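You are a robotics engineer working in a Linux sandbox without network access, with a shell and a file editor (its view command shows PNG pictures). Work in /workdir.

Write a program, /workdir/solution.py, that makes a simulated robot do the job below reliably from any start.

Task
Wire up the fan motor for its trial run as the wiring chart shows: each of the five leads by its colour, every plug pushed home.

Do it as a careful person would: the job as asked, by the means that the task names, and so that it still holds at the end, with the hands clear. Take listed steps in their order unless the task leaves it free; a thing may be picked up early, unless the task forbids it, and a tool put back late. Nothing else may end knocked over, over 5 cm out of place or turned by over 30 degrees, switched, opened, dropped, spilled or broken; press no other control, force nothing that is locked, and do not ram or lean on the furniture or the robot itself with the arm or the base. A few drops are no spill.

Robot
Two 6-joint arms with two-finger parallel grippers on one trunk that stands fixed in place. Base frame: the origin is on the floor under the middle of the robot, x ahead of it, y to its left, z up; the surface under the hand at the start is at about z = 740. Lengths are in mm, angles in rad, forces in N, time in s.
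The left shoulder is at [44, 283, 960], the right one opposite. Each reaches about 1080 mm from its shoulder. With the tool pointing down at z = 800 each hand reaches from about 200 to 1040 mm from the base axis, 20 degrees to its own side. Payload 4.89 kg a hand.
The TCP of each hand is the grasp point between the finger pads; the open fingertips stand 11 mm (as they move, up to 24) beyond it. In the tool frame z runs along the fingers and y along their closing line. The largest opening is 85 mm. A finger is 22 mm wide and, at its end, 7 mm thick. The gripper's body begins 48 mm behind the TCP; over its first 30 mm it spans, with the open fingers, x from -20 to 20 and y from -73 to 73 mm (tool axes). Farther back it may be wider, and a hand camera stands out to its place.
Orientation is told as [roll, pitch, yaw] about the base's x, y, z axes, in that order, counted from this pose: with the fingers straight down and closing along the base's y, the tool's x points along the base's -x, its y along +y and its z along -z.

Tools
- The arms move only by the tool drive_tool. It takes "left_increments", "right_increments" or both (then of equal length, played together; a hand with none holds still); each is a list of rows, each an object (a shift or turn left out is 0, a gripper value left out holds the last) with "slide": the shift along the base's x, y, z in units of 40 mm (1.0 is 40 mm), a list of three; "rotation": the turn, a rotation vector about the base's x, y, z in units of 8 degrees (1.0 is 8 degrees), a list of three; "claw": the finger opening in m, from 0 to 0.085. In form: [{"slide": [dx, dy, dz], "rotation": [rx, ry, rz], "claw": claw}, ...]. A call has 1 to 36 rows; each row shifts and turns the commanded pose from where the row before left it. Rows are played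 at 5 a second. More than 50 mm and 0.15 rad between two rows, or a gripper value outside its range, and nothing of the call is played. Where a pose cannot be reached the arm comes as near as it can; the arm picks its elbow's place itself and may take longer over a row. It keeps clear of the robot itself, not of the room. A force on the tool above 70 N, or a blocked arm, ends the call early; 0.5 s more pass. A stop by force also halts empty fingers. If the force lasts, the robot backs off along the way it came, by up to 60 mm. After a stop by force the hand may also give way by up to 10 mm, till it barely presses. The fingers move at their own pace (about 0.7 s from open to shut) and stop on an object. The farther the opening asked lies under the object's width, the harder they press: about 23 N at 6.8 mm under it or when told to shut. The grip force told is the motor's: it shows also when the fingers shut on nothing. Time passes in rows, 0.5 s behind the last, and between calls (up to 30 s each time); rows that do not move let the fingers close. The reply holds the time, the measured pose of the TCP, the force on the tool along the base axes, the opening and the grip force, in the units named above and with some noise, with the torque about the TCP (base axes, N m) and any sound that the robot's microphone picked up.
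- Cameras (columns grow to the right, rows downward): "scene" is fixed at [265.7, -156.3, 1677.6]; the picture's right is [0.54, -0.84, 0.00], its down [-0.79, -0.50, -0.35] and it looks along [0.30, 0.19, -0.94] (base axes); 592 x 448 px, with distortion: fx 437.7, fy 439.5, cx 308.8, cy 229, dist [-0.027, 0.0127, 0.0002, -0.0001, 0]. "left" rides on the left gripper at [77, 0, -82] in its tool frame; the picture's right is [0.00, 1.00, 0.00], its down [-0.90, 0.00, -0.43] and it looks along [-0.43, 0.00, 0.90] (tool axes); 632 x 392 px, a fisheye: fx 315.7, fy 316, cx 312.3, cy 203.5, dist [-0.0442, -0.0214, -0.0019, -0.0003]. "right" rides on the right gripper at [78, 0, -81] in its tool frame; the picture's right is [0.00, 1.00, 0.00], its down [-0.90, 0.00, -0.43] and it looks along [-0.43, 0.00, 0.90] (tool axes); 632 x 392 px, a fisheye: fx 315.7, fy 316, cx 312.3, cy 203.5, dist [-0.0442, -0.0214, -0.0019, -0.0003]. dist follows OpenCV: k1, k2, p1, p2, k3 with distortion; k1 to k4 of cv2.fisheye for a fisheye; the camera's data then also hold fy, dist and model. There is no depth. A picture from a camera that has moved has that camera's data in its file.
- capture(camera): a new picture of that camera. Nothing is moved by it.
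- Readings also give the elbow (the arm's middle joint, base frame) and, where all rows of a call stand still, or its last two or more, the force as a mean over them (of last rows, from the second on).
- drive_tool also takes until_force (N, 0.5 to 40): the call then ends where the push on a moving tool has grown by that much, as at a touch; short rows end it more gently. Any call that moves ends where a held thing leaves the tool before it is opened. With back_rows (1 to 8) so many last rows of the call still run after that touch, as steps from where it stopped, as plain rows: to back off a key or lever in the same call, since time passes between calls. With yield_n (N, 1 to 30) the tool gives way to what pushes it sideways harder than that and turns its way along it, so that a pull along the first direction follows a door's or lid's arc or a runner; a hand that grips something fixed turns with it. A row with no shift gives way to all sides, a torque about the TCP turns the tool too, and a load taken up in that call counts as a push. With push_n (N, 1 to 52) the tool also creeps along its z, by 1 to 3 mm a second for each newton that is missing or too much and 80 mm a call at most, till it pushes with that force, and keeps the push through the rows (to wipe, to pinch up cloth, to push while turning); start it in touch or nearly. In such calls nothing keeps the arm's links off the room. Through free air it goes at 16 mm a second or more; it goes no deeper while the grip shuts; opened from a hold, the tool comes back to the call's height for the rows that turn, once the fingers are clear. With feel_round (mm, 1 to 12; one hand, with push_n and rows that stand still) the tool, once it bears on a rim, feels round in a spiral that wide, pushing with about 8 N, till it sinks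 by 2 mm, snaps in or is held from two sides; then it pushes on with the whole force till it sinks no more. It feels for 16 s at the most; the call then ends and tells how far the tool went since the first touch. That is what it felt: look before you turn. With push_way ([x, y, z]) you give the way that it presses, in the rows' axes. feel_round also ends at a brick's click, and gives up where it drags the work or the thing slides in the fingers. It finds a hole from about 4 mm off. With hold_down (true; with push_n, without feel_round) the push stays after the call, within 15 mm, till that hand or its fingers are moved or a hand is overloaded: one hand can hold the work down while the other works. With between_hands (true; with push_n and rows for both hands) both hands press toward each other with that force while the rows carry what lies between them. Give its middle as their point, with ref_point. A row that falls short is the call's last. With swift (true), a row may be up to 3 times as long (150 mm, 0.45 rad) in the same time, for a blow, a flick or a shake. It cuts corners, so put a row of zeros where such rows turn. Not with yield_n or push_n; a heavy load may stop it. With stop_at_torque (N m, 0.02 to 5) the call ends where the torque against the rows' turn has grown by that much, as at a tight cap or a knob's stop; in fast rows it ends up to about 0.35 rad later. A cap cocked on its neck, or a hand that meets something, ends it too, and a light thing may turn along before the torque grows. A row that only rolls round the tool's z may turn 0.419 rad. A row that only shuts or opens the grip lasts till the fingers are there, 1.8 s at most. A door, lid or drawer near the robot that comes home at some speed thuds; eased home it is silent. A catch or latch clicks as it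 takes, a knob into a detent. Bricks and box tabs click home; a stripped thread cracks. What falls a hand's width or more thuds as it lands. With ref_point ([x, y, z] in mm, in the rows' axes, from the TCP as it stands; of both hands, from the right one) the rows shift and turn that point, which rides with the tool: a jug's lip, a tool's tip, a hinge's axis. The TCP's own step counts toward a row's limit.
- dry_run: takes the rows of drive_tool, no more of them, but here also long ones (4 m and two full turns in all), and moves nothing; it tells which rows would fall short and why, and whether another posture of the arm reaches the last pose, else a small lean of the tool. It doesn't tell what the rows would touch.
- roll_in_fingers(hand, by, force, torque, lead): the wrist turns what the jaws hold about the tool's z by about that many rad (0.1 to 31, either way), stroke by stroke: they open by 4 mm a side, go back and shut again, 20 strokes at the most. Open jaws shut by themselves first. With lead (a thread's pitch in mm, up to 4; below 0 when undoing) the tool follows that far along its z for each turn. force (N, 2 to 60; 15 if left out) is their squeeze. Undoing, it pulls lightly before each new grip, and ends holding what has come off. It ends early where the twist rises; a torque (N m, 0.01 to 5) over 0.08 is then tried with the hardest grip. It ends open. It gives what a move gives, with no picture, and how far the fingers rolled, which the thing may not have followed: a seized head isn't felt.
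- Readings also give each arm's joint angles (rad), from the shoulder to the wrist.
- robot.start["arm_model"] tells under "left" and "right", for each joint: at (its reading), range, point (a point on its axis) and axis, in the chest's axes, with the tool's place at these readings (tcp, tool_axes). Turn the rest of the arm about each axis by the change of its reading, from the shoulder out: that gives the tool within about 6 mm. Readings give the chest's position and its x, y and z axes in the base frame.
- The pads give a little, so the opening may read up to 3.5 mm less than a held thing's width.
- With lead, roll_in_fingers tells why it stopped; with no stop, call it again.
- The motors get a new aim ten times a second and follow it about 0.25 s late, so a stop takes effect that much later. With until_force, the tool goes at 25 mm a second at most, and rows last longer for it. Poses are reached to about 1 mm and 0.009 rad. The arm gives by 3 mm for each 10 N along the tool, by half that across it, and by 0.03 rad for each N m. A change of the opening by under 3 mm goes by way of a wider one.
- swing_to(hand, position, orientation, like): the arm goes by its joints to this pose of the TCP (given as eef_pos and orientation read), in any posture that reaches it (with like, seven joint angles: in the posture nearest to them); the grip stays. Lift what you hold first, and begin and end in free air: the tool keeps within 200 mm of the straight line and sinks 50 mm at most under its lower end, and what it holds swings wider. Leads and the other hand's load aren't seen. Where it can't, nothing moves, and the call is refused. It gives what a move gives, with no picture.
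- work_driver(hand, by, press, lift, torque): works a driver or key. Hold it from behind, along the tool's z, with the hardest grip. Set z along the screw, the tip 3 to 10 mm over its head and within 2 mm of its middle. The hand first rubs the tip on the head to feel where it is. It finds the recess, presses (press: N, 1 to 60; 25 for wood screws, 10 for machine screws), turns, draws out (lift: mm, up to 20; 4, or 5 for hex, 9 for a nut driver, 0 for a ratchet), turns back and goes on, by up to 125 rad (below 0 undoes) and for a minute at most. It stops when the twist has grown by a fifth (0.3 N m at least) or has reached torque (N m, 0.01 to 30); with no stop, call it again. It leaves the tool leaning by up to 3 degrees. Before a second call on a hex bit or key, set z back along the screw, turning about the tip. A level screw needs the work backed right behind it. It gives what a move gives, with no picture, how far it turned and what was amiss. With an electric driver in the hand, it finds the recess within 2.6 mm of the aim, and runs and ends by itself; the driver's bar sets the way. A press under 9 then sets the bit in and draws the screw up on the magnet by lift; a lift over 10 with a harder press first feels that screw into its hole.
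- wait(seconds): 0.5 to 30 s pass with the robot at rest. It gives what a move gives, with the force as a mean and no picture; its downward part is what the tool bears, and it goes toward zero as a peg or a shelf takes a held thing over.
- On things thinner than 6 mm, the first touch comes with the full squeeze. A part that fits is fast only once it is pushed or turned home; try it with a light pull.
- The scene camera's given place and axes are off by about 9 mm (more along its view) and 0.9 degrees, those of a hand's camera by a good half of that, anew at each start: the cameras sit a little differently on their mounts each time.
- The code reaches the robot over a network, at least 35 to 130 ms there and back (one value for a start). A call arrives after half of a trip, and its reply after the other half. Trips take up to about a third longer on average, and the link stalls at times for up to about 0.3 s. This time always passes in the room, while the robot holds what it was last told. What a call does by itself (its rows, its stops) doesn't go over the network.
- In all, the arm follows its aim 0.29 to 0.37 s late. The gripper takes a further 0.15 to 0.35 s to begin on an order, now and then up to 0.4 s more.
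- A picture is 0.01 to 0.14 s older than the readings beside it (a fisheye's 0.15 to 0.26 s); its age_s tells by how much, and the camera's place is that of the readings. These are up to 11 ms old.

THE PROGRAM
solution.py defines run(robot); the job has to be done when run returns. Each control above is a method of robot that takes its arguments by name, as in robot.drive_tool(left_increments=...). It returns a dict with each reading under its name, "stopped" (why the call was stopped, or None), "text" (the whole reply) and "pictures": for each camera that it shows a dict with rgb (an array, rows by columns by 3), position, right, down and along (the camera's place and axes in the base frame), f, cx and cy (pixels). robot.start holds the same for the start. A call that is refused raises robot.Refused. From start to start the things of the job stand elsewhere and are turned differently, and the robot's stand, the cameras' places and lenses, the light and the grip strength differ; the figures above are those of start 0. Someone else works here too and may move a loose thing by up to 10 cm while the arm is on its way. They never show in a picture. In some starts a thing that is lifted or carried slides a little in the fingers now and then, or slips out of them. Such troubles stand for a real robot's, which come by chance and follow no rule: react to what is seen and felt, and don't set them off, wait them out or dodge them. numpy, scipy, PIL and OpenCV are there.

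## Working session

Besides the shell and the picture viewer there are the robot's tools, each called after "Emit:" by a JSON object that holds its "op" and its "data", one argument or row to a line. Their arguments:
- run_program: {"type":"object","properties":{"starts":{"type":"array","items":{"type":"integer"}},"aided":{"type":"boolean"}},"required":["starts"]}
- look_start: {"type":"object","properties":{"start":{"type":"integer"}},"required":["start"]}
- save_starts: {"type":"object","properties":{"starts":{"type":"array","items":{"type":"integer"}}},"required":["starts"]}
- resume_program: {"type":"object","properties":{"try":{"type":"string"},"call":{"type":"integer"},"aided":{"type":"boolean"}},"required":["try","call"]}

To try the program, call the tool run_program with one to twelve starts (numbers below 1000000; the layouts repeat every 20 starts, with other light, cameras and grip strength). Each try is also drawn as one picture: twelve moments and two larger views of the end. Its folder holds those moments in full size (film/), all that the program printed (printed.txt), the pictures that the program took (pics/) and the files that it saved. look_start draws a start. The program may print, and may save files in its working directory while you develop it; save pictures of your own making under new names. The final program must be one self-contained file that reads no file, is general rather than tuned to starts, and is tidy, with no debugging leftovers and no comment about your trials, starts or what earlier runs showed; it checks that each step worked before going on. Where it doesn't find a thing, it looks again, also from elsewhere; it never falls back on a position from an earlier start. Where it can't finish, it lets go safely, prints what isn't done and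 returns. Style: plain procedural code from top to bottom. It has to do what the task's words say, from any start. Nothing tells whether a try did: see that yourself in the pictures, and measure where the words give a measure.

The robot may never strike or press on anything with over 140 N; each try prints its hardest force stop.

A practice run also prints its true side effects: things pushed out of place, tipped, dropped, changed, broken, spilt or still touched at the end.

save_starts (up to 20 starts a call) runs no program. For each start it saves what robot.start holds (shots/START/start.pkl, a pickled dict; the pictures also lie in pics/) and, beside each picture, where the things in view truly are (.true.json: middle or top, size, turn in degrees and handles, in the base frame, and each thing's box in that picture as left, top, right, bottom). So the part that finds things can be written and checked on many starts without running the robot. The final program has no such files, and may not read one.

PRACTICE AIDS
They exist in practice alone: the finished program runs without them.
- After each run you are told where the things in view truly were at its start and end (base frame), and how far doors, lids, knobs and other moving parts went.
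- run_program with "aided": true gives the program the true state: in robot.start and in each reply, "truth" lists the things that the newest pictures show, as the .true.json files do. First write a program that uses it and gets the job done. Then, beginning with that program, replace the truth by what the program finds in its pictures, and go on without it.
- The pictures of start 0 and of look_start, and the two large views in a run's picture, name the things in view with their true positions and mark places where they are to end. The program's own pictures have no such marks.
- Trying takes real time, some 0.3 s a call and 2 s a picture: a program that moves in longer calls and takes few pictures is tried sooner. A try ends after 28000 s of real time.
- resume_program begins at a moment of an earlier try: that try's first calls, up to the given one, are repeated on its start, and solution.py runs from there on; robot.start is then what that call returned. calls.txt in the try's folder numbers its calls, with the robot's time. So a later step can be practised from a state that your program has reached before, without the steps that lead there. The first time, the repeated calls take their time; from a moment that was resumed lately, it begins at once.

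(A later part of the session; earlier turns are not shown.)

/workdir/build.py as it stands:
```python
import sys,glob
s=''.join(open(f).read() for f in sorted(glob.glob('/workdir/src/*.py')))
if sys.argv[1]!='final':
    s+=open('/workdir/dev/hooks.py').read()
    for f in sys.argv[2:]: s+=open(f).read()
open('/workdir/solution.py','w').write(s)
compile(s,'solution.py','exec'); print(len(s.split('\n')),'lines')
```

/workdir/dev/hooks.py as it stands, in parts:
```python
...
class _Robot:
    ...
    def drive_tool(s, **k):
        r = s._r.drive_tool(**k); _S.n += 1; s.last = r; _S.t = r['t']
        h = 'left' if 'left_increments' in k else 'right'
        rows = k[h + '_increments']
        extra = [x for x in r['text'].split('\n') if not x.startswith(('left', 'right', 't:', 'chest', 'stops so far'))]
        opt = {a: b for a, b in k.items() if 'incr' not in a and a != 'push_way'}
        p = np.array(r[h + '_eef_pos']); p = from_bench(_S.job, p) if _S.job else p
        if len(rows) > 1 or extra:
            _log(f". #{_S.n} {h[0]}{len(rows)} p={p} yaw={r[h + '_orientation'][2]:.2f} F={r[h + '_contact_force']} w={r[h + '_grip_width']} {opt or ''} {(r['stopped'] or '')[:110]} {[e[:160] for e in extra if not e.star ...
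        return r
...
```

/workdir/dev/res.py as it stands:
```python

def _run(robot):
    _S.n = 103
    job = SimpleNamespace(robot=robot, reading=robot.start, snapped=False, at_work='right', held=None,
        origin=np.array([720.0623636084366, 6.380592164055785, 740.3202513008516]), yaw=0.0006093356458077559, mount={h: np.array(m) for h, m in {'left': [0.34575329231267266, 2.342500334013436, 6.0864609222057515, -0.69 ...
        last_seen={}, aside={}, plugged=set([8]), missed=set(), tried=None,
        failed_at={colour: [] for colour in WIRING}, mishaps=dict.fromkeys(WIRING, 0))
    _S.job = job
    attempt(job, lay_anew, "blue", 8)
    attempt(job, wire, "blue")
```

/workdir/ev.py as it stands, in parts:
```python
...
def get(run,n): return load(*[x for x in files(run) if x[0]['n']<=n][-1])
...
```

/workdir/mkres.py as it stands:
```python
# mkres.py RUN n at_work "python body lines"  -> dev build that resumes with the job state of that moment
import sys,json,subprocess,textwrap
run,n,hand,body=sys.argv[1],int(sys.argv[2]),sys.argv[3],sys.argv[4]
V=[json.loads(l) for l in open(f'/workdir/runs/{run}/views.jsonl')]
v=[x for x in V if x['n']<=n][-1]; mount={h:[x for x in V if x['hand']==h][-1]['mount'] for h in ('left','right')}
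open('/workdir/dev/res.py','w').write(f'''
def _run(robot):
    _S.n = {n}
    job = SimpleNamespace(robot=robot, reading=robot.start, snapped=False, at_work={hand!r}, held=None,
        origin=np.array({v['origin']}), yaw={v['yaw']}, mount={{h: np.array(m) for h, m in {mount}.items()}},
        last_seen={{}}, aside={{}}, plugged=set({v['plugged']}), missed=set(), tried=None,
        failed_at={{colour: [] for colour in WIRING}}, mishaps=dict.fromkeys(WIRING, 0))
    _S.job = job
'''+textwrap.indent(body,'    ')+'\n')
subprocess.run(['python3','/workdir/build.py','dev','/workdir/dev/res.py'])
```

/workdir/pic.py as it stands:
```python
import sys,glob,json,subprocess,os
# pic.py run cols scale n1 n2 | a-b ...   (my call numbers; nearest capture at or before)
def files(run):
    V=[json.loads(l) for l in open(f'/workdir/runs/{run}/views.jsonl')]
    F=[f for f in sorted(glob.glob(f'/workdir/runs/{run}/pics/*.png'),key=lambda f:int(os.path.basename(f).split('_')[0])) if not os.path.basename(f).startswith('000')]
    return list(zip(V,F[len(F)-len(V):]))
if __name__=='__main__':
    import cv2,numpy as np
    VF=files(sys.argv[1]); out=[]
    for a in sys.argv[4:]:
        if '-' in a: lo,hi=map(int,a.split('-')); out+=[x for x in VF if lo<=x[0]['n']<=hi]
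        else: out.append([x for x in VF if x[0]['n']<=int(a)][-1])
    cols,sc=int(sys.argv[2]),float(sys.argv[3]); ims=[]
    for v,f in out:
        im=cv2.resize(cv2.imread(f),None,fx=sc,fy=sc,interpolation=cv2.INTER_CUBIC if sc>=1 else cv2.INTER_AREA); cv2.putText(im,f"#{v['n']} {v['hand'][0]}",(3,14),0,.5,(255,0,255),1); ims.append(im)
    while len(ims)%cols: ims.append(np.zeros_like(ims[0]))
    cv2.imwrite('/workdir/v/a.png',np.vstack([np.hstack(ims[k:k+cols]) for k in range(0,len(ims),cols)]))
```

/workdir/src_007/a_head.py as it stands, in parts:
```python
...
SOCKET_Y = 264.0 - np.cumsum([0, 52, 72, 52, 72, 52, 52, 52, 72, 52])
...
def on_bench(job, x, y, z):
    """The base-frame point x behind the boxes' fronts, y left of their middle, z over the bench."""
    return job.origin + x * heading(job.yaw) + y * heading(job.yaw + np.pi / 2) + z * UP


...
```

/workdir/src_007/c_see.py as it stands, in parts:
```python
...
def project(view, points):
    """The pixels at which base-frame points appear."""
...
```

```bash
cd /workdir && cat > ins2.py <<'E'
import sys,re,json,numpy as np
rows=[]
for run in sys.argv[1:]:
    L=open(f'runs/{run}/log.txt').read().split('\n'); V=[json.loads(l) for l in open(f'runs/{run}/views.jsonl')]
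    o=np.array([float(x) for x in re.search(r'origin \[([^\]]*)\]',L[-2])[1].split()])
    P=lambda l:np.array([float(x) for x in re.search(r'p=\[([^\]]*)\]',l)[1].split()])
    for i,l in enumerate(L):
        if ('> hang_and' in l or '> swing' in l) and 'p=' in L[i-1]:
            k=l.split()[1][0].upper(); g=P(L[i-1])+o; n=int(re.search(r'#(\d+)',l)[1]); F=re.search(r'F=(\[[^\]]*\]) w=([\d.]*)',L[i-1])
            v=[x for x in V if x['n']<n][-1]; t=min([t for t in v['truth'] if 'plug' in t['name']],key=lambda t:np.linalg.norm(np.array(t['centre'][:2])-g[:2]),default=None)
        if 'T held' in l and t:
            d=np.array([float(x) for x in re.search(r'\[([^\]]*)\]',l)[1].split()]); tilt=float(l.split()[-1])
            rows.append((g[2]-740,run[2:],n,k,t['name'][:3],t['centre'][2]-740,t['tilt'],d[2],tilt,F[1],F[2]))
for r in sorted(rows):
    if abs(r[8]-90)>2.5 or abs(r[6]-90)>2: print('g%.1f %s #%d %s %s lay z%.0f t%.0f -> dz%.1f t%.0f %s w%s'%r)
R=np.array([(r[0],r[8]) for r in rows if abs(r[6]-90)<2 and abs(r[8]-90)<12])
for lo,hi in ((22,24.3),(24.3,24.8),(24.8,25.3),(25.3,26),(26,27),(27,33)):
    m=(R[:,0]>=lo)&(R[:,0]<hi); print(lo,hi,m.sum(),np.sqrt(((R[m,1]-90)**2).mean()).round(1))
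E
python3 ins2.py $(cd runs; ls -d 007* 009*)
```

```text
g24.1 9_start9 #265 S bla lay z7 t86 -> dz-17.4 t87 [0.1, -0.3, 0.0] w12.7
g24.2 9_start15 #593 S red lay z10 t100 -> dz-14.8 t99 [0.4, 0.1, 0.4] w13.3
g24.2 9_start18 #326 S red lay z6 t90 -> dz-16.6 t94 [0.1, -0.7, 0.0] w12.8
g24.3 9_start15 #91 H blu lay z6 t90 -> dz-16.1 t96 [0.1, 1.8, 3.2] w12.9
g24.3 9_start15 #499 S red lay z11 t102 -> dz-14.0 t101 [0.5, 0.9, -0.7] w13.6
g24.3 9_start15 #531 S red lay z10 t102 -> dz-14.2 t101 [-0.1, -0.5, -0.9] w13.4
g24.3 9_start15 #630 S red lay z10 t101 -> dz-14.1 t100 [1.0, 0.1, 0.6] w13.0
g24.3 9_start18 #185 H whi lay z6 t90 -> dz-16.6 t94 [0.9, 0.2, 0.9] w12.9
g24.3 9_start6 #89 H blu lay z6 t90 -> dz-16.6 t96 [-0.2, -0.6, 0.9] w12.7
g24.3 9_start6 #336 H red lay z8 t82 -> dz-16.6 t82 [0.1, -0.4, 1.1] w12.8
g24.4 9_start15 #242 S whi lay z7 t92 -> dz-16.7 t96 [0.3, -0.3, 0.1] w12.7
g24.4 9_start15 #368 H red lay z6 t90 -> dz-16.6 t96 [0.7, -0.3, -0.5] w12.7
g24.4 9_start15 #725 S yel lay z7 t86 -> dz-17.3 t87 [0.5, 0.0, -0.1] w12.8
g24.4 9_start13 #197 H bla lay z6 t90 -> dz-16.5 t95 [0.0, 0.3, 1.3] w13.0
g24.4 9_start16 #223 H bla lay z6 t90 -> dz-16.3 t96 [0.7, 0.7, 0.0] w12.8
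g24.4 9_start16 #428 H yel lay z7 t87 -> dz-17.2 t88 [1.8, 0.2, 1.6] w13.5
g24.4 9_start6 #145 H whi lay z6 t90 -> dz-16.7 t94 [-0.2, 0.3, -0.7] w12.5
g24.4 9_start6 #242 H bla lay z6 t90 -> dz-16.5 t95 [0.8, 0.1, 1.4] w12.9
g24.6 7_start4 #377 S yel lay z6 t90 -> dz-16.7 t93 [-0.3, 0.4, 0.6] w12.7
g24.6 9_start18 #270 S bla lay z6 t90 -> dz-17.0 t94 [-0.1, 0.9, 0.0] w12.9
g24.7 9_start12 #125 H whi lay z6 t90 -> dz-17.5 t93 [-0.1, 0.7, -0.1] w12.7
g24.7 9_start15 #665 S red lay z10 t101 -> dz-14.7 t101 [-0.2, 0.1, 0.4] w12.7
g24.8 9_start16 #370 S red lay z6 t90 -> dz-16.3 t95 [0.6, -0.1, 0.1] w12.7
g24.9 9_start10 #263 H red lay z7 t87 -> dz-17.4 t87 [-0.4, 0.5, 0.8] w13.3
g24.9 9_start18 #299 H red lay z7 t87 -> dz-17.2 t86 [0.4, -0.4, 0.2] w13.5
g25.0 9_start15 #216 H whi lay z6 t90 -> dz-16.8 t93 [-0.2, -0.6, 0.5] w13.2
g25.0 9_start15 #337 H red lay z7 t87 -> dz-17.9 t87 [1.0, -0.4, 0.1] w13.7
g25.1 7_start0 #281 H bla lay z6 t90 -> dz-22.4 t111 [0.5, -0.4, -0.1] w12.9
g25.1 9_start15 #468 S red lay z9 t97 -> dz-27.6 t129 [0.9, 0.1, 0.3] w13.9
g25.1 9_start8 #335 S yel lay z6 t90 -> dz-18.1 t93 [1.0, -0.3, 0.0] w13.2
g25.2 9_start16 #67 H blu lay z6 t90 -> dz-17.0 t93 [-0.8, -0.8, 0.3] w12.8
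g25.2 9_start16 #138 S blu lay z7 t87 -> dz-18.7 t87 [-0.7, -0.4, 1.1] w12.9
g25.4 9_start12 #181 H bla lay z6 t90 -> dz-17.7 t95 [0.6, -0.7, 0.3] w12.9
g25.5 7_start0 #229 H yel lay z7 t88 -> dz-18.3 t87 [0.1, -0.5, -1.3] w13.2
g25.6 7_start0 #196 H bla lay z6 t90 -> dz-19.7 t108 [0.5, 0.7, 0.8] w12.7
g25.7 9_start17 #141 H red lay z7 t92 -> dz-18.5 t95 [0.7, -0.4, 0.1] w13.2
g25.8 9_start17 #352 H blu lay z6 t90 -> dz-25.6 t128 [-0.2, 0.6, 0.0] w12.9
g26.0 9_start18 #214 S whi lay z6 t90 -> dz-19.6 t94 [-0.4, 0.3, 0.7] w12.7
g26.6 7_start4 #287 S red lay z6 t90 -> dz-23.5 t117 [-0.4, 0.5, 0.2] w13.3
g27.0 9_start18 #243 H bla lay z6 t90 -> dz-20.1 t94 [-0.1, -0.1, 0.3] w13.0
g27.0 9_start8 #310 H yel lay z7 t86 -> dz-19.3 t86 [0.3, 0.0, 0.7] w13.3
22 24.3 18 2.0
24.3 24.8 50 2.1
24.8 25.3 38 1.4
25.3 26 34 1.1
26 27 21 1.3
27 33 4 2.4
```

```bash
cd /workdir && ./lg 009_start6 378 445 140 | grep -v " [lr]1 \|until_force.: 10" | sed "s/\['head pan.*//" | head -70; python3 pic.py 009_start6 3 0.9 380-440
```

```text
 . #378 l5 p=[-16.6 263.7 61.2] yaw=0.00 F=[-12.9, 0.0, 1.0] w=13.4 
 . #379 l2 p=[-16.5 263.7 61.3] yaw=0.00 F=[-21.9, 1.0, 1.7] w=13.4 
 . #380 l3 p=[-16.7 263.7 60.9] yaw=0.00 F=[-3.8, -0.8, -0.1] w=13.4 
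 . #381 l3 p=[-16.4 263.7 61.1] yaw=0.00 F=[-0.2, 0.1, 0.2] w=23.7 
 > check_plug left red 0 #381 t=681.0
 . #382 l4 p=[-19.5 263.8 124.2] yaw=0.00 F=[-0.3, 0.3, -1.0] w=23.7 
 = find_shoulder -0.25
 > look_down left -345.28 151.65 290 #384 t=683.5
 . #385 l8 p=[-286.8 153.1 194. ] yaw=0.00 F=[0.5, 0.2, -0.1] w=85.3 
 = find_plugs [<red [-304. 143.6] -171d s0.98 r30/30>]
 = choose_plug <red [-304. 143.6] -171d s0.98 r30/30>
 > take left <red [-304. 143.6] -171d s0.98 r30/30> -2.99 #387 t=686.9
 . #388 l23 p=[-312.8 140.9 115.6] yaw=-2.99 F=[0.6, -0.6, -1.1] w=24.3 
 = find_plugs [<red [-305.8 143.8] -171d s0.99 r30/30>]
 . #393 l6 p=[-302.9 144. 25.4] yaw=-2.98 F=[-0.6, 0.2, -0.4] w=24.3 {'until_force': 7} 
 . #394 l3 p=[-302.8 144. 25.4] yaw=-2.98 F=[0.9, 0.6, 0.3] w=13.0 
 > swing_round 0 [660.2 146.6 844.2 0. 0. 0. ] #394 t=703.0
 . #395 l33 p=[-59.2 140.1 104.5] yaw=0.00 F=[0.2, -0.4, 0.9] w=13.0 
 > insert 2 #395 t=710.4
 . #396 l4 p=[-45.5 139.3 61.1] yaw=0.00 F=[-0.1, 0.3, -0.9] w=13.0 
 . #397 l2 p=[-45.6 140.6 61.1] yaw=0.00 F=[-0.4, 0.4, -1.3] w=13.0 
 T held [ 5.4 -0.1 -18.3] -90.0 89
 = find_shoulder -7.50
 !! MISHAP the red plug has shifted in the fingers #399
> let_go #399 t=714.0
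 . #400 l8 p=[-75.3 140.9 121.3] yaw=0.00 F=[-0.6, 0.5, -0.6] w=12.9 
 > put_down [417.4 150.5 764.6 0. 0. -3. ] #400 t=716.4
 . #401 l25 p=[-303.4 142.7 59.9] yaw=-2.98 F=[-0.1, 1.1, -0.7] w=13.0 
 . #402 l10 p=[-302.8 143.2 25.6] yaw=-2.98 F=[0.7, 0.0, -0.6] w=12.6 {'until_force': 7} 
 . #403 l3 p=[-302.8 143.2 25.5] yaw=-2.98 F=[-0.1, 0.5, -0.1] w=23.4 
 . #404 l3 p=[-302.8 143.2 25.6] yaw=-2.98 F=[-0.1, 1.0, 0.7] w=23.4 
 . #405 l6 p=[-303.2 142.3 116.6] yaw=-2.98 F=[0.2, 0.3, 0.3] w=23.4 
> scan #405 t=729.9
 > look_down left -125 140 345 #405 t=729.9
 . #406 l23 p=[-65.3 141. 247.2] yaw=-0.00 F=[0.0, -0.2, 0.0] w=85.1 
 = find_plugs []
 > look_down left -125 -125 345 #408 t=736.2
 . #409 l7 p=[ -64.5 -126.5 248.8] yaw=-0.00 F=[0.3, 0.5, 0.4] w=85.1 
 = find_plugs [<red [-281.8 149.8] 47d s0.61 r30/30>]
= choose_step [red False]
> wire red #411 t=740.2
 > look_down left -302.76 144.02 290 #411 t=740.2
 . #412 l9 p=[-244.9 145.9 194.7] yaw=0.01 F=[0.0, 0.1, -0.4] w=85.1 
 = find_plugs [<red [-281.9 149.7] -128d s0.99 r30/30>]
 = choose_plug <red [-281.9 149.7] -128d s0.99 r30/30>
 > take left <red [-281.9 149.7] -128d s0.99 r30/30> -2.23 #414 t=744.4
 . #415 l18 p=[-287.5 142.5 113.6] yaw=-2.23 F=[-0.2, 0.3, 0.3] w=24.4 
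 = find_plugs [<red [-282.9 149. ] -128d s0.99 r30/30>]
 . #420 l6 p=[-281.5 150. 24.9] yaw=-2.22 F=[0.0, -0.2, 0.0] w=24.4 {'until_force': 7} 
 . #421 l3 p=[-281.5 150. 25. ] yaw=-2.22 F=[-0.6, -0.4, 1.3] w=13.4 
 > swing_round 0 [660.2 146.6 844.2 0. 0. 0. ] #421 t=759.3
 . #422 l23 p=[-60.6 141.4 104.8] yaw=0.00 F=[-1.2, -0.7, 0.5] w=13.4 
 > insert 2 #422 t=764.7
 . #423 l4 p=[-44.7 139.6 60. ] yaw=0.00 F=[-0.5, -0.1, -0.1] w=13.4 
 T held [ 5.6 -0.2 -17.3] -90.0 90
 = find_shoulder 0.00
 . #426 l9 p=[-23.4 140. 60.6] yaw=-0.00 F=[-2.0, -2.8, -1.6] w=13.4 {'until_force': 13} 
 > press_home left [703.2 146.6 799.7 0. 0. 0. ] #426 t=769.9
 . #427 l5 p=[-16.3 139.8 60.6] yaw=-0.00 F=[-13.9, -1.7, 0.9] w=13.4 
 . #428 l2 p=[-16.2 139.7 60.5] yaw=0.00 F=[-21.6, 0.5, 3.9] w=13.4 
 . #429 l3 p=[-16.4 139.8 60.3] yaw=-0.00 F=[-2.9, -3.6, -2.3] w=13.4 
 . #430 l3 p=[-16.3 139.8 60.4] yaw=-0.00 F=[-0.2, -0.3, -0.9] w=23.4 
 > check_plug left red 2 #430 t=776.4
 . #431 l4 p=[-18.7 140.9 127.1] yaw=-0.00 F=[0.1, -0.4, 0.2] w=23.4 
 = find_shoulder -7.00
 > grip_in_socket left 2 7.00 #433 t=778.8
 . #434 l2 p=[-23.8 139.6 115.2] yaw=0.01 F=[-0.2, 1.1, -0.3] w=23.4 
 . #437 l3 p=[-24.5 140. 59.6] yaw=-0.00 F=[-0.4, -0.8, 0.0] w=13.1 
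 > press_home left [703.2 146.6 798.7 0. 0. 0. ] #437 t=786.4
 . #438 l6 p=[-22.7 139.7 59. ] yaw=-0.00 F=[-34.4, -0.1, 5.4] w=12.8 
```

View /workdir/v/a.png

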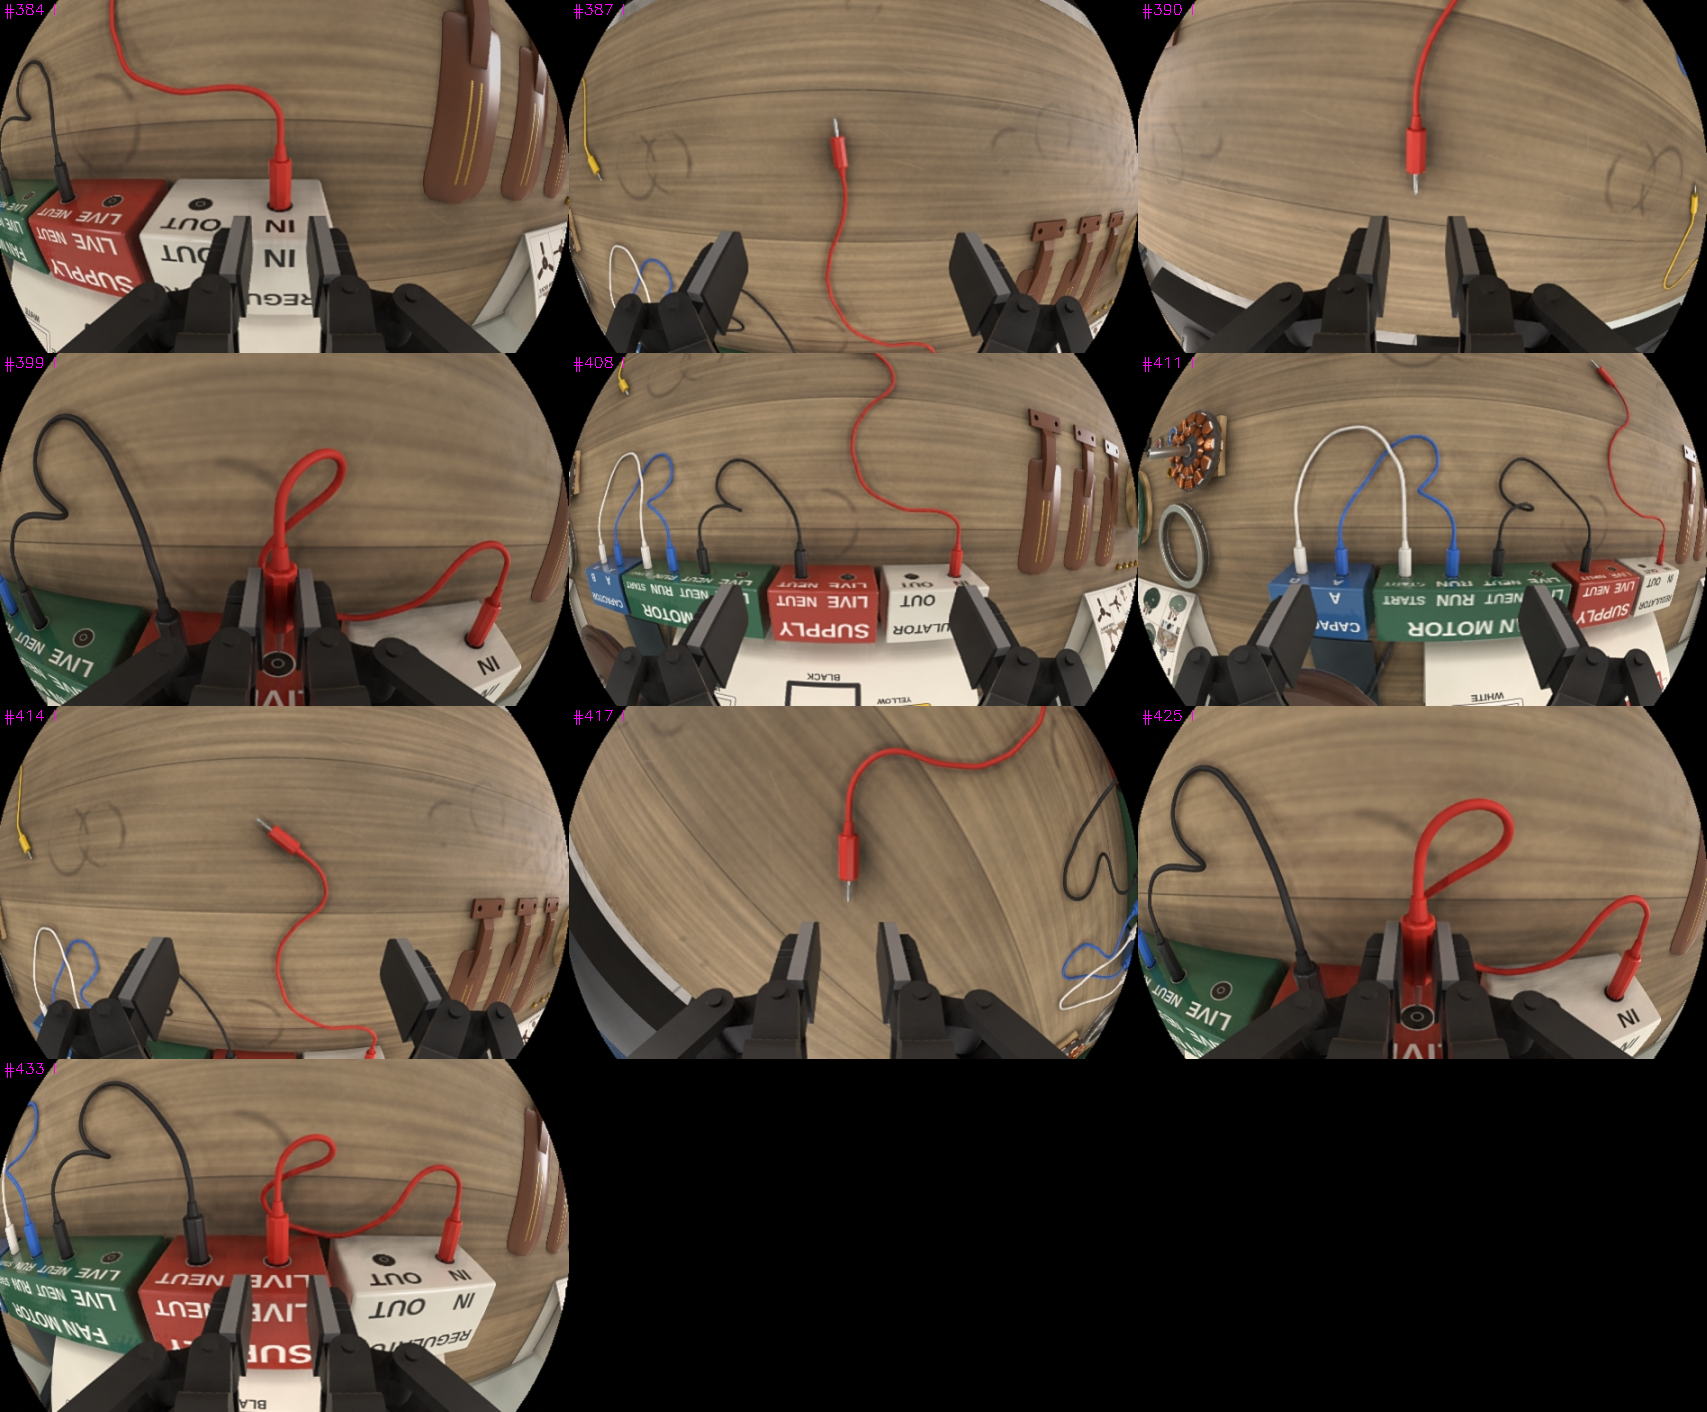

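```bash
cd /workdir && ./lg 009_start15 378 500 150 | grep -v " [lr]1 \|look_down\|press_home" | sed "s/\['head pan[^']*'//; s/{'until_force'//" | cut -c1-135 | awk 'NR<48 || /MISHAP|choose_plug/'; python3 pic.py 009_start15 3 0.9 392 416 466 474 493 496
```

```text
 . #378 r9 p=[-32.1 140.4 59.2] yaw=-0.00 F=[-1.0, -0.2, -0.4] w=12.7 : 13} stopped in row 8 (right hand): the force on the tool change
 !! MISHAP the red plug did not find supply LIVE #378
> let_go #378 t=676.0
 . #379 r8 p=[-61. 140.4 120.9] yaw=0.00 F=[-0.3, 0.7, -0.3] w=12.7 
 > put_down [396.8 74. 764.4 0. 0. 3.1] #379 t=678.3
 . #380 r25 p=[-372.6 169.7 59.2] yaw=3.07 F=[0.1, -0.5, 0.2] w=12.7 
 . #381 r10 p=[-372.3 169.6 25.3] yaw=3.07 F=[-0.4, 0.3, 1.2] w=12.7 : 7} stopped in row 10 (right hand): the force on the tool changed
 . #382 r3 p=[-372.3 169.6 25.2] yaw=3.07 F=[0.1, -0.1, -0.6] w=23.7 
 . #383 r3 p=[-372.3 169.6 25.3] yaw=3.07 F=[0.7, 0.0, -0.1] w=23.7 
 . #384 r6 p=[-372.1 169.9 116. ] yaw=3.07 F=[-0.4, -0.5, -0.4] w=23.7 
> scan #384 t=691.6
 . #385 r23 p=[ -67.6 -141.3 246.4] yaw=0.00 F=[0.3, -0.6, 0.7] w=84.8 
 = find_plugs []
 . #388 r7 p=[-66.5 125.7 249.3] yaw=0.01 F=[0.4, -0.2, -0.2] w=84.8 
 = find_plugs []
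= choose_step [yellow False]
> wire yellow #390 t=701.8
 . #391 r11 p=[-241.5 -244.3 196.7] yaw=0.00 F=[-0.1, 0.0, -0.4] w=84.8 
 = find_plugs [<yellow [-300. -241.8] 44d s0.98 r30/30> <yellow [-405.7 -481.3] -83d s0.76 r30/30>]
 = choose_plug <yellow [-300. -241.8] 44d s0.98 r30/30>
 > take left <yellow [-300. -241.8] 44d s0.98 r30/30> 0.76 #393 t=706.5
 . #394 r6 p=[-320.5 -324.8 308.4] yaw=-0.00 F=[-1.4, 0.6, 0.1] w=84.8 
 . #395 l19 p=[-293.4 -211.4 120.1] yaw=0.74 F=[0.4, -0.3, -0.1] w=24.0 
 . #396 l2 p=[-293. -211.2 120.3] yaw=0.74 F=[-0.1, 0.2, 0.6] w=24.0 
 . #397 l2 p=[-292.9 -211.2 120.3] yaw=0.74 F=[0.3, -0.5, -0.4] w=24.0 
 . #398 l2 p=[-293. -211.2 120.3] yaw=0.74 F=[-0.1, -0.2, 0.4] w=24.0 
 . #399 l2 p=[-293. -211.2 120.3] yaw=0.74 F=[1.3, -0.1, -0.8] w=24.0 
 !! MISHAP the left hand did not get to its place #399
> let_go #399 t=717.2
 . #400 l3 p=[-292.9 -211.2 120.3] yaw=0.74 F=[0.2, 0.7, -0.4] w=24.0 
 . #401 l2 p=[-293. -211.2 120.3] yaw=0.74 F=[-0.5, -0.3, 0.3] w=24.0 
> scan #401 t=719.5
 . #402 l11 p=[-65.8 140.2 248. ] yaw=-0.01 F=[-0.6, -0.2, 0.4] w=85.1 
 = find_plugs []
 . #405 l7 p=[-94.5 -57.7 249.2] yaw=0.01 F=[0.1, 0.0, 0.4] w=85.1 
 = find_plugs [<yellow [-300. -242.8] 44d s0.93 r30/30> <white [ -69.1 -191.6] -86d s0.63 r30/0>]
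= choose_step [yellow False]
> wire yellow #407 t=727.1
 . #408 l16 p=[-319.2 511.8 309.5] yaw=-0.00 F=[0.6, -1.0, 0.7] w=85.1 
 . #409 r5 p=[-238.5 -242.9 194.9] yaw=0.01 F=[0.1, -0.2, -0.2] w=84.8 
 = find_plugs [<yellow [-299.9 -241.7] 42d s0.98 r30/30> <yellow [-404.9 -485.8] -84d s0.64 r30/30>]
 . #412 r4 p=[-232.1 -158.9 253.4] yaw=-0.00 F=[0.1, -0.4, -0.3] w=84.8 
 = find_plugs [<yellow [-300.2 -242.1] 44d s0.96 r30/30>]
 . #415 r5 p=[-380.6 -161.4 255.5] yaw=0.01 F=[0.6, 0.1, -0.5] w=84.8 
 = find_plugs []
 = choose_plug <yellow [-299.9 -241.7] 42d s0.98 r30/30>
 > take left <yellow [-299.9 -241.7] 42d s0.98 r30/30> 0.74 #417 t=741.4
 !! MISHAP the left hand did not get to its place #423
 = choose_plug <red [-351.7 240.4] 80d s0.96 r30/30>
 = choose_plug <red [-267.2 144.5] -124d s0.98 r30/30>
 !! MISHAP the red plug has shifted in the fingers #474
 = choose_plug <red [-262.1 150.1] -125d s0.97 r30/30>
```

View /workdir/v/a.png

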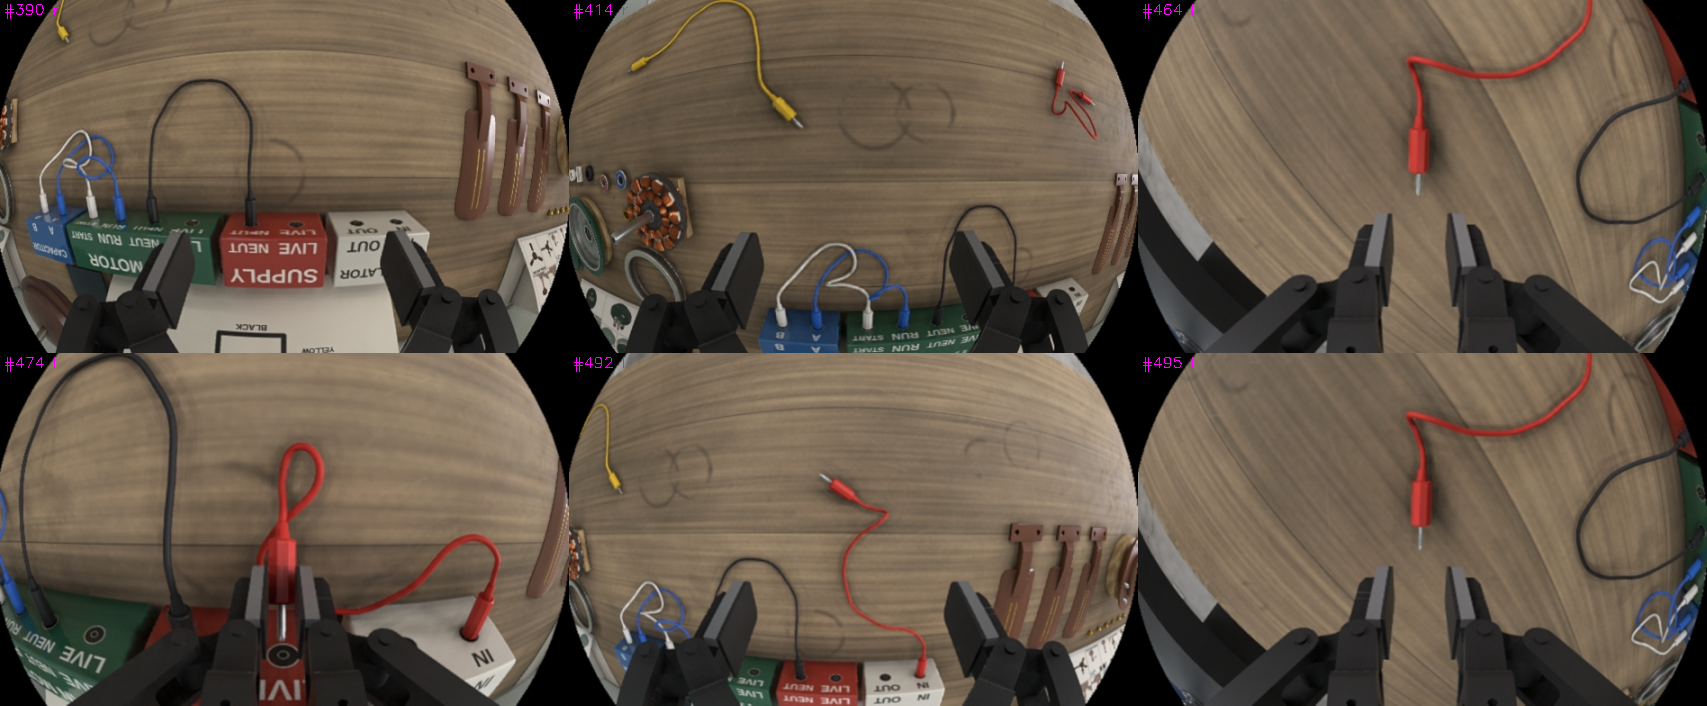

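```bash
cd /workdir && sed -n 1,12p ev.py | cut -c1-200; cat > t7.py <<'E'
exec(open('ev.py').read().split("if __name__")[0])
job,view=get('009_start6',408)[:2]
im=cv2.resize(np.ascontiguousarray(view.picture['rgb'][...,::-1]),None,fx=2.5,fy=2.5,interpolation=cv2.INTER_CUBIC)
for x in (0,20,40,60,80):
    for y in np.r_[SOCKET_Y]:
        p=project(view,on_bench(job,x,y,76)); cv2.circle(im,tuple(int(v) for v in p*2.5),3,(255,0,255),-1)
cv2.imwrite('v/a.png',im[480:950])
E
python3 t7.py; ./lg 009_start6 80 92 150
```

```text
import sys,json,glob,time
exec(''.join(open(f).read() for f in sorted(glob.glob('/workdir/src/*.py'))))
from pic import files
np.set_printoptions(precision=1,suppress=True,linewidth=200)
PAL={'red':(255,0,0),'yellow':(255,255,0),'blue':(0,90,255),'white':(255,255,255),'black':(0,255,0)}
def paint(v):
    o=np.zeros(v.free.shape+(3,),np.float32)
    for c,m in v.colours.items(): o+=m[...,None]*PAL[c]
    return np.clip(o*(0.4+0.6*v.free[...,None]),0,255).astype(np.uint8)
def load(V,f):
    p=json.load(open(f[:-4]+'.json')); p['rgb']=cv2.imread(f)[...,::-1].copy()
    for k in ('f','position'):
 . #80 r10 p=[ -48.8 -234.1 194. ] yaw=0.00 F=[-0.1, 0.6, 0.2] w=85.2 ['head pan, tilt: [0.035, 0.881]']
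 . #81 r1 p=[ -48.7 -234.2 193.8] yaw=0.00 F=[-0.7, -0.1, -0.7] w=85.2 ['head pan, tilt: [0.035, 0.881]']
 = find_plugs [<blue [-107.9 -205.5] 1d s0.99 r30/30> <blue [-107.2 -261.4] 1d s0.98 r30/30> <white [-88.9 -17.6] -42d s0.91 r30/30>]
 = choose_plug <blue [-107.9 -205.5] 1d s0.99 r30/30>
 > take right <blue [-107.9 -205.5] 1d s0.99 r30/30> 0.02 #82 t=149.4
 . #83 r4 p=[ -98.9 -205.7 115.8] yaw=0.02 F=[-1.3, -0.1, 0.5] w=24.3 ['head pan, tilt: [0.035, 0.881]']
 . #84 r1 p=[ -98.8 -205.8 115.8] yaw=0.02 F=[0.7, 0.2, 0.8] w=24.3 ['head pan, tilt: [0.035, 0.881]']
 = find_plugs [<blue [-106.4 -205.4] 0d s1.00 r30/30> <blue [-106.5 -261.7] -1d s0.99 r30/30>]
 . #86 r10 p=[-106.2 -204.9 42.2] yaw=-0.00 F=[-0.1, 0.0, -0.5] w=24.3 {'until_force': 10} ['head pan, tilt: [0.035, 0.881]']
 . #87 r2 p=[-107.9 -205.7 41.7] yaw=-0.00 F=[0.2, -0.4, 0.3] w=24.3 {'until_force': 10} ['head pan, tilt: [0.035, 0.881]']
 . #88 r6 p=[-108.7 -205.9 24.8] yaw=-0.00 F=[0.7, 0.4, -0.5] w=24.3 {'until_force': 7} ['head pan, tilt: [0.035, 0.881]']
 . #89 r3 p=[-108.8 -205.8 25.1] yaw=-0.00 F=[-0.2, -0.6, 0.9] w=12.7 ['head pan, tilt: [0.035, 0.881]']
 > hang_and_lay [-415 -72.00] [-62 -212.00] 0.00 #89 t=162.1
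 . #90 r18 p=[-108.2 -206. 449.8] yaw=-0.00 F=[0.5, -0.8, -0.4] w=12.7 ['head pan, tilt: [0.035, 0.881]']
 . #91 r10 p=[-347.1 -99.6 451.8] yaw=-0.37 F=[1.2, 0.6, -1.0] w=12.7 ['head pan, tilt: [0.035, 0.881]']
 . #92 r5 p=[-347. -99.8 451.8] yaw=-0.37 F=[0.1, -0.2, -0.9] w=12.7 ['head pan, tilt: [0.035, 0.881]']
```

View /workdir/v/a.png

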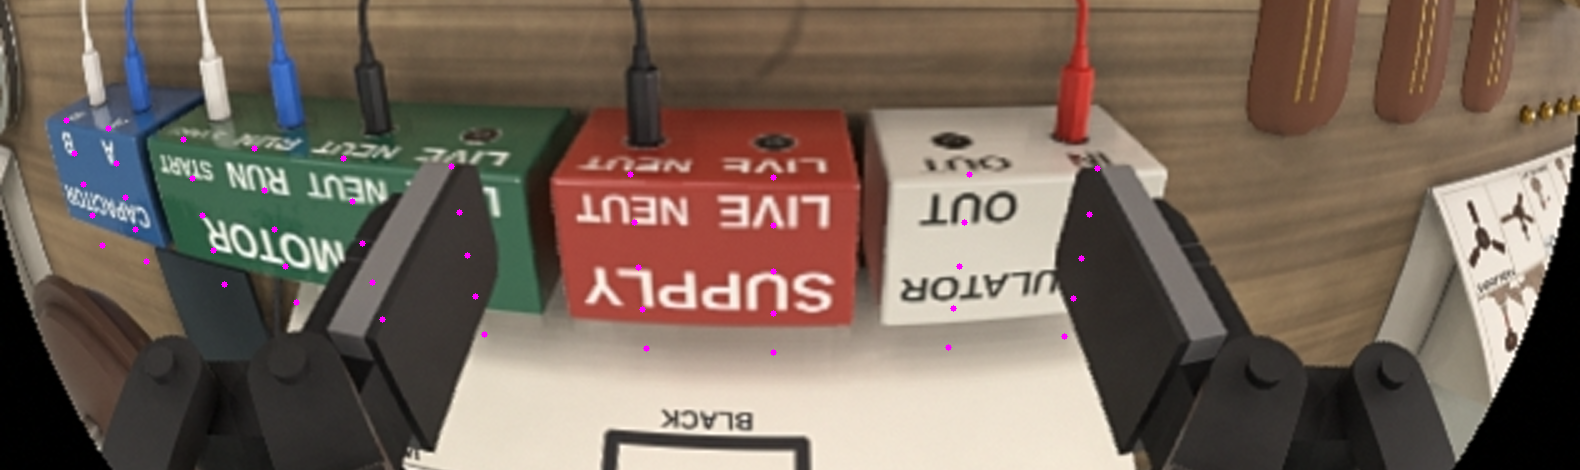

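```bash
cd /workdir && sed -i "s/'chest', 'stops so far'/'chest', 'stops so far', 'head pan'/" dev/hooks.py && python3 mkres.py 009_start6 88 right '
h = "right"
def T(s):
    _log("##", s); look(job, h)
set_fingers(job, h, 0)
job.held = SimpleNamespace(hand=h, colour="blue", taken_at=pose_of(job, h))
T("after grip low")
shift(job, h, 60 * UP, step=20); T("lifted")
shift(job, h, -52 * UP, step=20); shift(job, h, -14 * UP, step=2, until_force=12); T("pressed 12")
set_fingers(job, h, AJAR); move(job, h, shifted(pose_of(job, h), 10 * UP))
g = job.held.taken_at.copy(); g[2] = 740 + 26.8
held, job.held = job.held, None
move(job, h, g, within=0.8); set_fingers(job, h, 0); job.held = held; T("after grip high")
shift(job, h, -8 * UP, step=2, until_force=12); T("pressed 12")
y = SOCKET_Y[8]
for depth, force in ((8, 8), (14, 12), (20, 12), (20, 18)):
    move(job, h, shifted(pose_of(job, h), 30 * UP), bench_pose(job, -29, y, 125), bench_pose(job, -29, y, 99), within=1.5)
    shift(job, h, -depth * UP, step=3); _log("## tip pressed", force_on(job, h))
    move(job, h, bench_pose(job, -29, y, 125)); T("pitched")
    move(job, h, bench_pose(job, 18, y, 125))
    shift(job, h, -30 * UP, step=2, until_force=force); T(f"levelled {force}")
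    shift(job, h, 10 * UP); T("lifted")
'
```

```text
1101 lines
```

Emit:
{"op": "resume_program", "data": {
  "try": "009_start6",
  "call": 88,
  "aided": true
}}

```text
start 6: the program ran to its end; ended at 174 s after 12 calls; force stops 0; side effects: none; picture: runs/010_start6/film.png
truly, at the start (base frame, mm): red lead middle [493.0, 78.0, 744.0]; red plug middle [582.0, 146.0, 746.0], turned -66.0 degrees; red plug middle [602.0, 93.0, 747.0], turned -67.0 degrees; yellow lead middle [542.0, -108.0, 743.0]; yellow plug middle [645.0, -65.0, 746.0], turned -82.0 degrees; yellow plug middle [652.0, -121.0, 746.0], turned -82.0 degrees; black lead middle [467.0, 222.0, 743.0]; black plug middle [558.0, 285.0, 746.0], turned -70.0 degrees; black plug middle [577.0, 232.0, 746.0], turned -70.0 degrees; blue lead middle [510.0, -228.0, 743.0]; blue plug middle [618.0, -199.0, 746.0], turned -89.0 degrees; blue plug middle [618.0, -255.0, 746.0], turned -89.0 degrees; white lead middle [531.0, 18.0, 744.0]; white plug middle [641.0, 33.0, 746.0], turned -96.0 degrees; white plug middle [635.0, -20.0, 746.0], turned -98.0 degrees; short fan blade middle [620.0, 431.0, 748.0], turned 0.0 degrees
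truly, at the end (base frame, mm): red lead middle [305.0, 355.0, 745.0]; red plug middle [319.0, 519.0, 746.0], turned -7.0 degrees; red plug middle [424.0, 245.0, 750.0], turned -128.0 degrees; yellow lead middle [305.0, -334.0, 743.0]; yellow plug middle [424.0, -232.0, 747.0], turned -49.0 degrees; yellow plug middle [329.0, -489.0, 746.0], turned -166.0 degrees; black lead middle [466.0, 221.0, 743.0]; black plug middle [557.0, 285.0, 746.0], turned -70.0 degrees; black plug middle [577.0, 232.0, 746.0], turned -70.0 degrees; blue lead middle [511.0, -225.0, 743.0]; blue plug middle [618.0, -198.0, 746.0], turned -90.0 degrees; blue plug middle [618.0, -255.0, 746.0], turned -89.0 degrees; white lead middle [563.0, 74.0, 743.0]; white plug middle [654.0, 28.0, 746.0], turned -138.0 degrees; white plug middle [636.0, -16.0, 746.0], turned -129.0 degrees; wound stator middle [550.0, -445.0, 811.0], turned -90.0 degrees
Traceback (most recent call last):
  File "solution.py", line 1066, in run
    try: _run(_Robot(robot))
         ~~~~^^^^^^^^^^^^^^^
  File "solution.py", line 1087, in _run
    set_fingers(job, h, AJAR); move(job, h, shifted(pose_of(job, h), 10 * UP))
                               ~~~~^^^^^^^^^^^^^^^^^^^^^^^^^^^^^^^^^^^^^^^^^^^
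  File "solution.py", line 173, in move
    raise Mishap(f"the {job.held.colour} plug slipped out of the fingers")
<run_path>.Mishap: the blue plug slipped out of the fingers

sim 173.5 real 30 calls 100
```

```bash
cd /workdir && grep -E "##|T held|until_force|MISHAP|Error" runs/010_start6/log.txt | sed 's/  */ /g; s/stopped in row.*/STOP/' | cut -c1-130
```

```text
## after grip low
T held [ 6.5 -0.4 -18.3] -90.0 90
## lifted
T held [ 5.9 0.3 -17.8] -90.0 90
. #96 r8 p=[-108.9 -205. 25.2] yaw=-0.00 F=[-0.1, 0.1, 1.0] w=12.8 {'until_force': 12} STOP
## pressed 12
T held [ 6.6 0.3 -18.4] -90.0 90
```

```bash
cd /workdir && python3 mkres.py 009_start6 88 right '
h = "right"
def T(s):
    _log("##", s); look(job, h)
set_fingers(job, h, 0)
job.held = SimpleNamespace(hand=h, colour="blue", taken_at=pose_of(job, h))
T("after grip low")
_move = globals()["move"]
def mv(job, hand, *poses, **k):
    if len(poses) == 5:
        for p in poses: _move(job, hand, p, **k); T("lay")
    else: _move(job, hand, *poses, **k); T("hang")
globals()["move"] = mv
hang_and_lay(job, (-415, -72), (-62, -212), 0.0)
globals()["move"] = _move
y = SOCKET_Y[8]
for depth, force in ((0, 12), (8, 8), (14, 12), (20, 12), (20, 18)):
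    move(job, h, shifted(pose_of(job, h), 20 * UP), bench_pose(job, -29, y, 125), bench_pose(job, -29, y, 99), within=1.5)
    shift(job, h, -depth * UP, step=3); _log("## tip pressed", force_on(job, h))
    move(job, h, bench_pose(job, -29, y, 125)); T("pitched")
    move(job, h, bench_pose(job, 18, y, 125))
    shift(job, h, -30 * UP, step=2, until_force=force); T(f"levelled {force}")
    shift(job, h, 10 * UP); T("lifted")
'
```

```text
1102 lines
```

Emit:
{"op": "resume_program", "data": {
  "try": "009_start6",
  "call": 88,
  "aided": true
}}

```text
start 6: the program ran to its end; ended at 258 s after 89 calls; force stops 0; side effects: tr blue lead a is still touched; picture: runs/011_start6/film.png
truly, at the start (base frame, mm): red lead middle [493.0, 78.0, 744.0]; red plug middle [582.0, 146.0, 746.0], turned -66.0 degrees; red plug middle [602.0, 93.0, 747.0], turned -67.0 degrees; yellow lead middle [542.0, -108.0, 743.0]; yellow plug middle [645.0, -65.0, 746.0], turned -82.0 degrees; yellow plug middle [652.0, -121.0, 746.0], turned -82.0 degrees; black lead middle [467.0, 222.0, 743.0]; black plug middle [558.0, 285.0, 746.0], turned -70.0 degrees; black plug middle [577.0, 232.0, 746.0], turned -70.0 degrees; blue lead middle [510.0, -228.0, 743.0]; blue plug middle [618.0, -199.0, 746.0], turned -89.0 degrees; blue plug middle [618.0, -255.0, 746.0], turned -89.0 degrees; white lead middle [531.0, 18.0, 744.0]; white plug middle [641.0, 33.0, 746.0], turned -96.0 degrees; white plug middle [635.0, -20.0, 746.0], turned -98.0 degrees; short fan blade middle [620.0, 431.0, 748.0], turned 0.0 degrees
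truly, at the end (base frame, mm): red lead middle [305.0, 355.0, 745.0]; red plug middle [319.0, 519.0, 746.0], turned -7.0 degrees; red plug middle [424.0, 245.0, 750.0], turned -128.0 degrees; yellow lead middle [305.0, -334.0, 743.0]; yellow plug middle [424.0, -232.0, 747.0], turned -49.0 degrees; black lead middle [466.0, 221.0, 743.0]; black plug middle [557.0, 285.0, 746.0], turned -70.0 degrees; black plug middle [577.0, 232.0, 746.0], turned -70.0 degrees; blue lead middle [599.0, -152.0, 764.0]; blue plug middle [743.0, -204.0, 851.0], turned -90.0 degrees; blue plug middle [423.0, -167.0, 747.0], turned 99.0 degrees; white lead middle [563.0, 74.0, 743.0]; white plug middle [654.0, 28.0, 746.0], turned -138.0 degrees; white plug middle [636.0, -16.0, 746.0], turned -129.0 degrees; wound stator middle [550.0, -445.0, 811.0], turned -90.0 degrees; wiring chart middle [888.0, 99.0, 873.0], turned -90.0 degrees
sim 258.0 real 216 calls 177
```

```bash
cd /workdir && grep -E "##|T held|until_force|MISHAP|Error" runs/011_start6/log.txt | sed 's/  */ /g; s/stopped in row.*/STOP/' | cut -c1-130 | awk '/##/{printf "\n%s", $0; next} {printf " | %s", $0}'
```

```text
## after grip low | T held [ 6.5 -0.4 -18.3] -90.0 90
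 ## hang |  T held [ 5.1 0.4 -15.2] -89.0 130
 ## hang |  T held [ 4.1 -1.7 -15.4] -110.0 130
 ## lay |  T held [ 4.3 -1.9 -15.5] -110.0 129
 ## lay |  T held [ 4. -2.2 -15.1] -110.0 130
 ## lay |  T held [ 4. -1.8 -15.8] -111.0 132
 ## lay |  T held [ 4.5 -1.1 -15.3] -99.0 132
 ## lay |  T held [ 4.6 0. -16. ] -90.0 133
## tip pressed [ 0.3 0. -0.2]
## pitched | T held [ 4.4 0. -15.1] -89.0 132 | . #121 r16 p=[ 19.1 -211.7 118.3] yaw=-0.00 F=[-0.8, -0.1, 2.5] w=12.9 {'until_force': 12} STOP
## levelled 12 | T held [ 4.6 -0.1 -15.7] -90.0 132
## lifted | T held [ 4.3 0. -16.1] -90.0 132
## tip pressed [ 0.1 -0.3 0.6]
## pitched | T held [ 4.8 -0.4 -15.7] -90.0 132 | . #134 r16 p=[ 17.8 -213.2 118.4] yaw=0.00 F=[-1.3, 0.2, 2.3] w=12.9 {'until_force': 8} STOP
## levelled 8 | T held [ 5.1 0.4 -15.5] -89.0 132
## lifted | T held [ 4.3 0.6 -15.7] -89.0 132
## tip pressed [1.1 0.3 0.2]
## pitched | T held [ 4.6 0.4 -15.8] -89.0 132 | . #147 r16 p=[ 19.2 -211.7 118.4] yaw=0.00 F=[-0.8, -0.1, 2.7] w=12.9 {'until_force': 12} STOP
## levelled 12 | T held [ 4.5 0. -15.8] -89.0 132
## lifted | T held [ 4.1 0. -16. ] -89.0 132
## tip pressed [0.2 0.2 0. ]
## pitched | T held [ 4.8 -0.3 -15.7] -90.0 132 | . #159 r16 p=[ 18. -212.4 119. ] yaw=0.00 F=[-0.3, -0.5, 4.5] w=12.9 {'until_force': 12} STOP
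## levelled 12 | T held [ 4.6 -0.2 -15.2] -89.0 132
## lifted | T held [ 4.7 -0.1 -15.8] -90.0 132
## tip pressed [-0.1 -0.1 0.2]
## pitched | T held [ 4.6 0.4 -15.3] -90.0 132 | . #172 r16 p=[ 18.8 -211.3 117.9] yaw=0.00 F=[-0.1, -0.3, 1.4] w=12.9 {'until_force': 18} STOP
## levelled 18 | T held [ 4.9 0.6 -15.3] -90.0 130
## lifted | T held [ 4.1 0.5 -15.9] -90.0 130
```

```bash
cd /workdir && python3 mkres.py 011_start6 177 right '
h = "right"
def T(s):
    _log("##", s); look(job, h)
job.held = SimpleNamespace(hand=h, colour="blue", taken_at=pose_of(job, h))
y = SOCKET_Y[8]; a = heading(job.yaw)
move(job, h, bench_pose(job, 0, y, 130), within=1.5); T("start")
for k in range(9):
    shift(job, h, 3.5 * a - 3.5 * UP, step=2); _log("## step", from_bench(job, pose_of(job, h)[:3]), force_on(job, h), job.reading["right_moment"]); T("")
    if np.linalg.norm(force_on(job, h)) > 25: break
shift(job, h, 15 * UP); T("lifted")
for depth, force in ((10, 14), (18, 14), (26, 20)):
    move(job, h, shifted(pose_of(job, h), 10 * UP), bench_pose(job, -29, y, 125), bench_pose(job, -29, y, 99), within=1.5)
    shift(job, h, -depth * UP, step=3); _log("## tip pressed", force_on(job, h))
    move(job, h, bench_pose(job, -29, y, 130)); T("pitched")
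    move(job, h, bench_pose(job, 0, y, 130))
    shift(job, h, 38 * a - 38 * UP, step=2.5, until_force=force); T(f"levelled {force}")
    shift(job, h, 10 * UP); T("lifted")
'
```

```text
Traceback (most recent call last):
  File "/workdir/mkres.py", line 5, in <module>
    v=[x for x in V if x['n']<=n][-1]; mount={h:[x for x in V if x['hand']==h][-1]['mount'] for h in ('left','right')}
                                                ~~~~~~~~~~~~~~~~~~~~~~~~~~~~~~^^^^
IndexError: list index out of range
```

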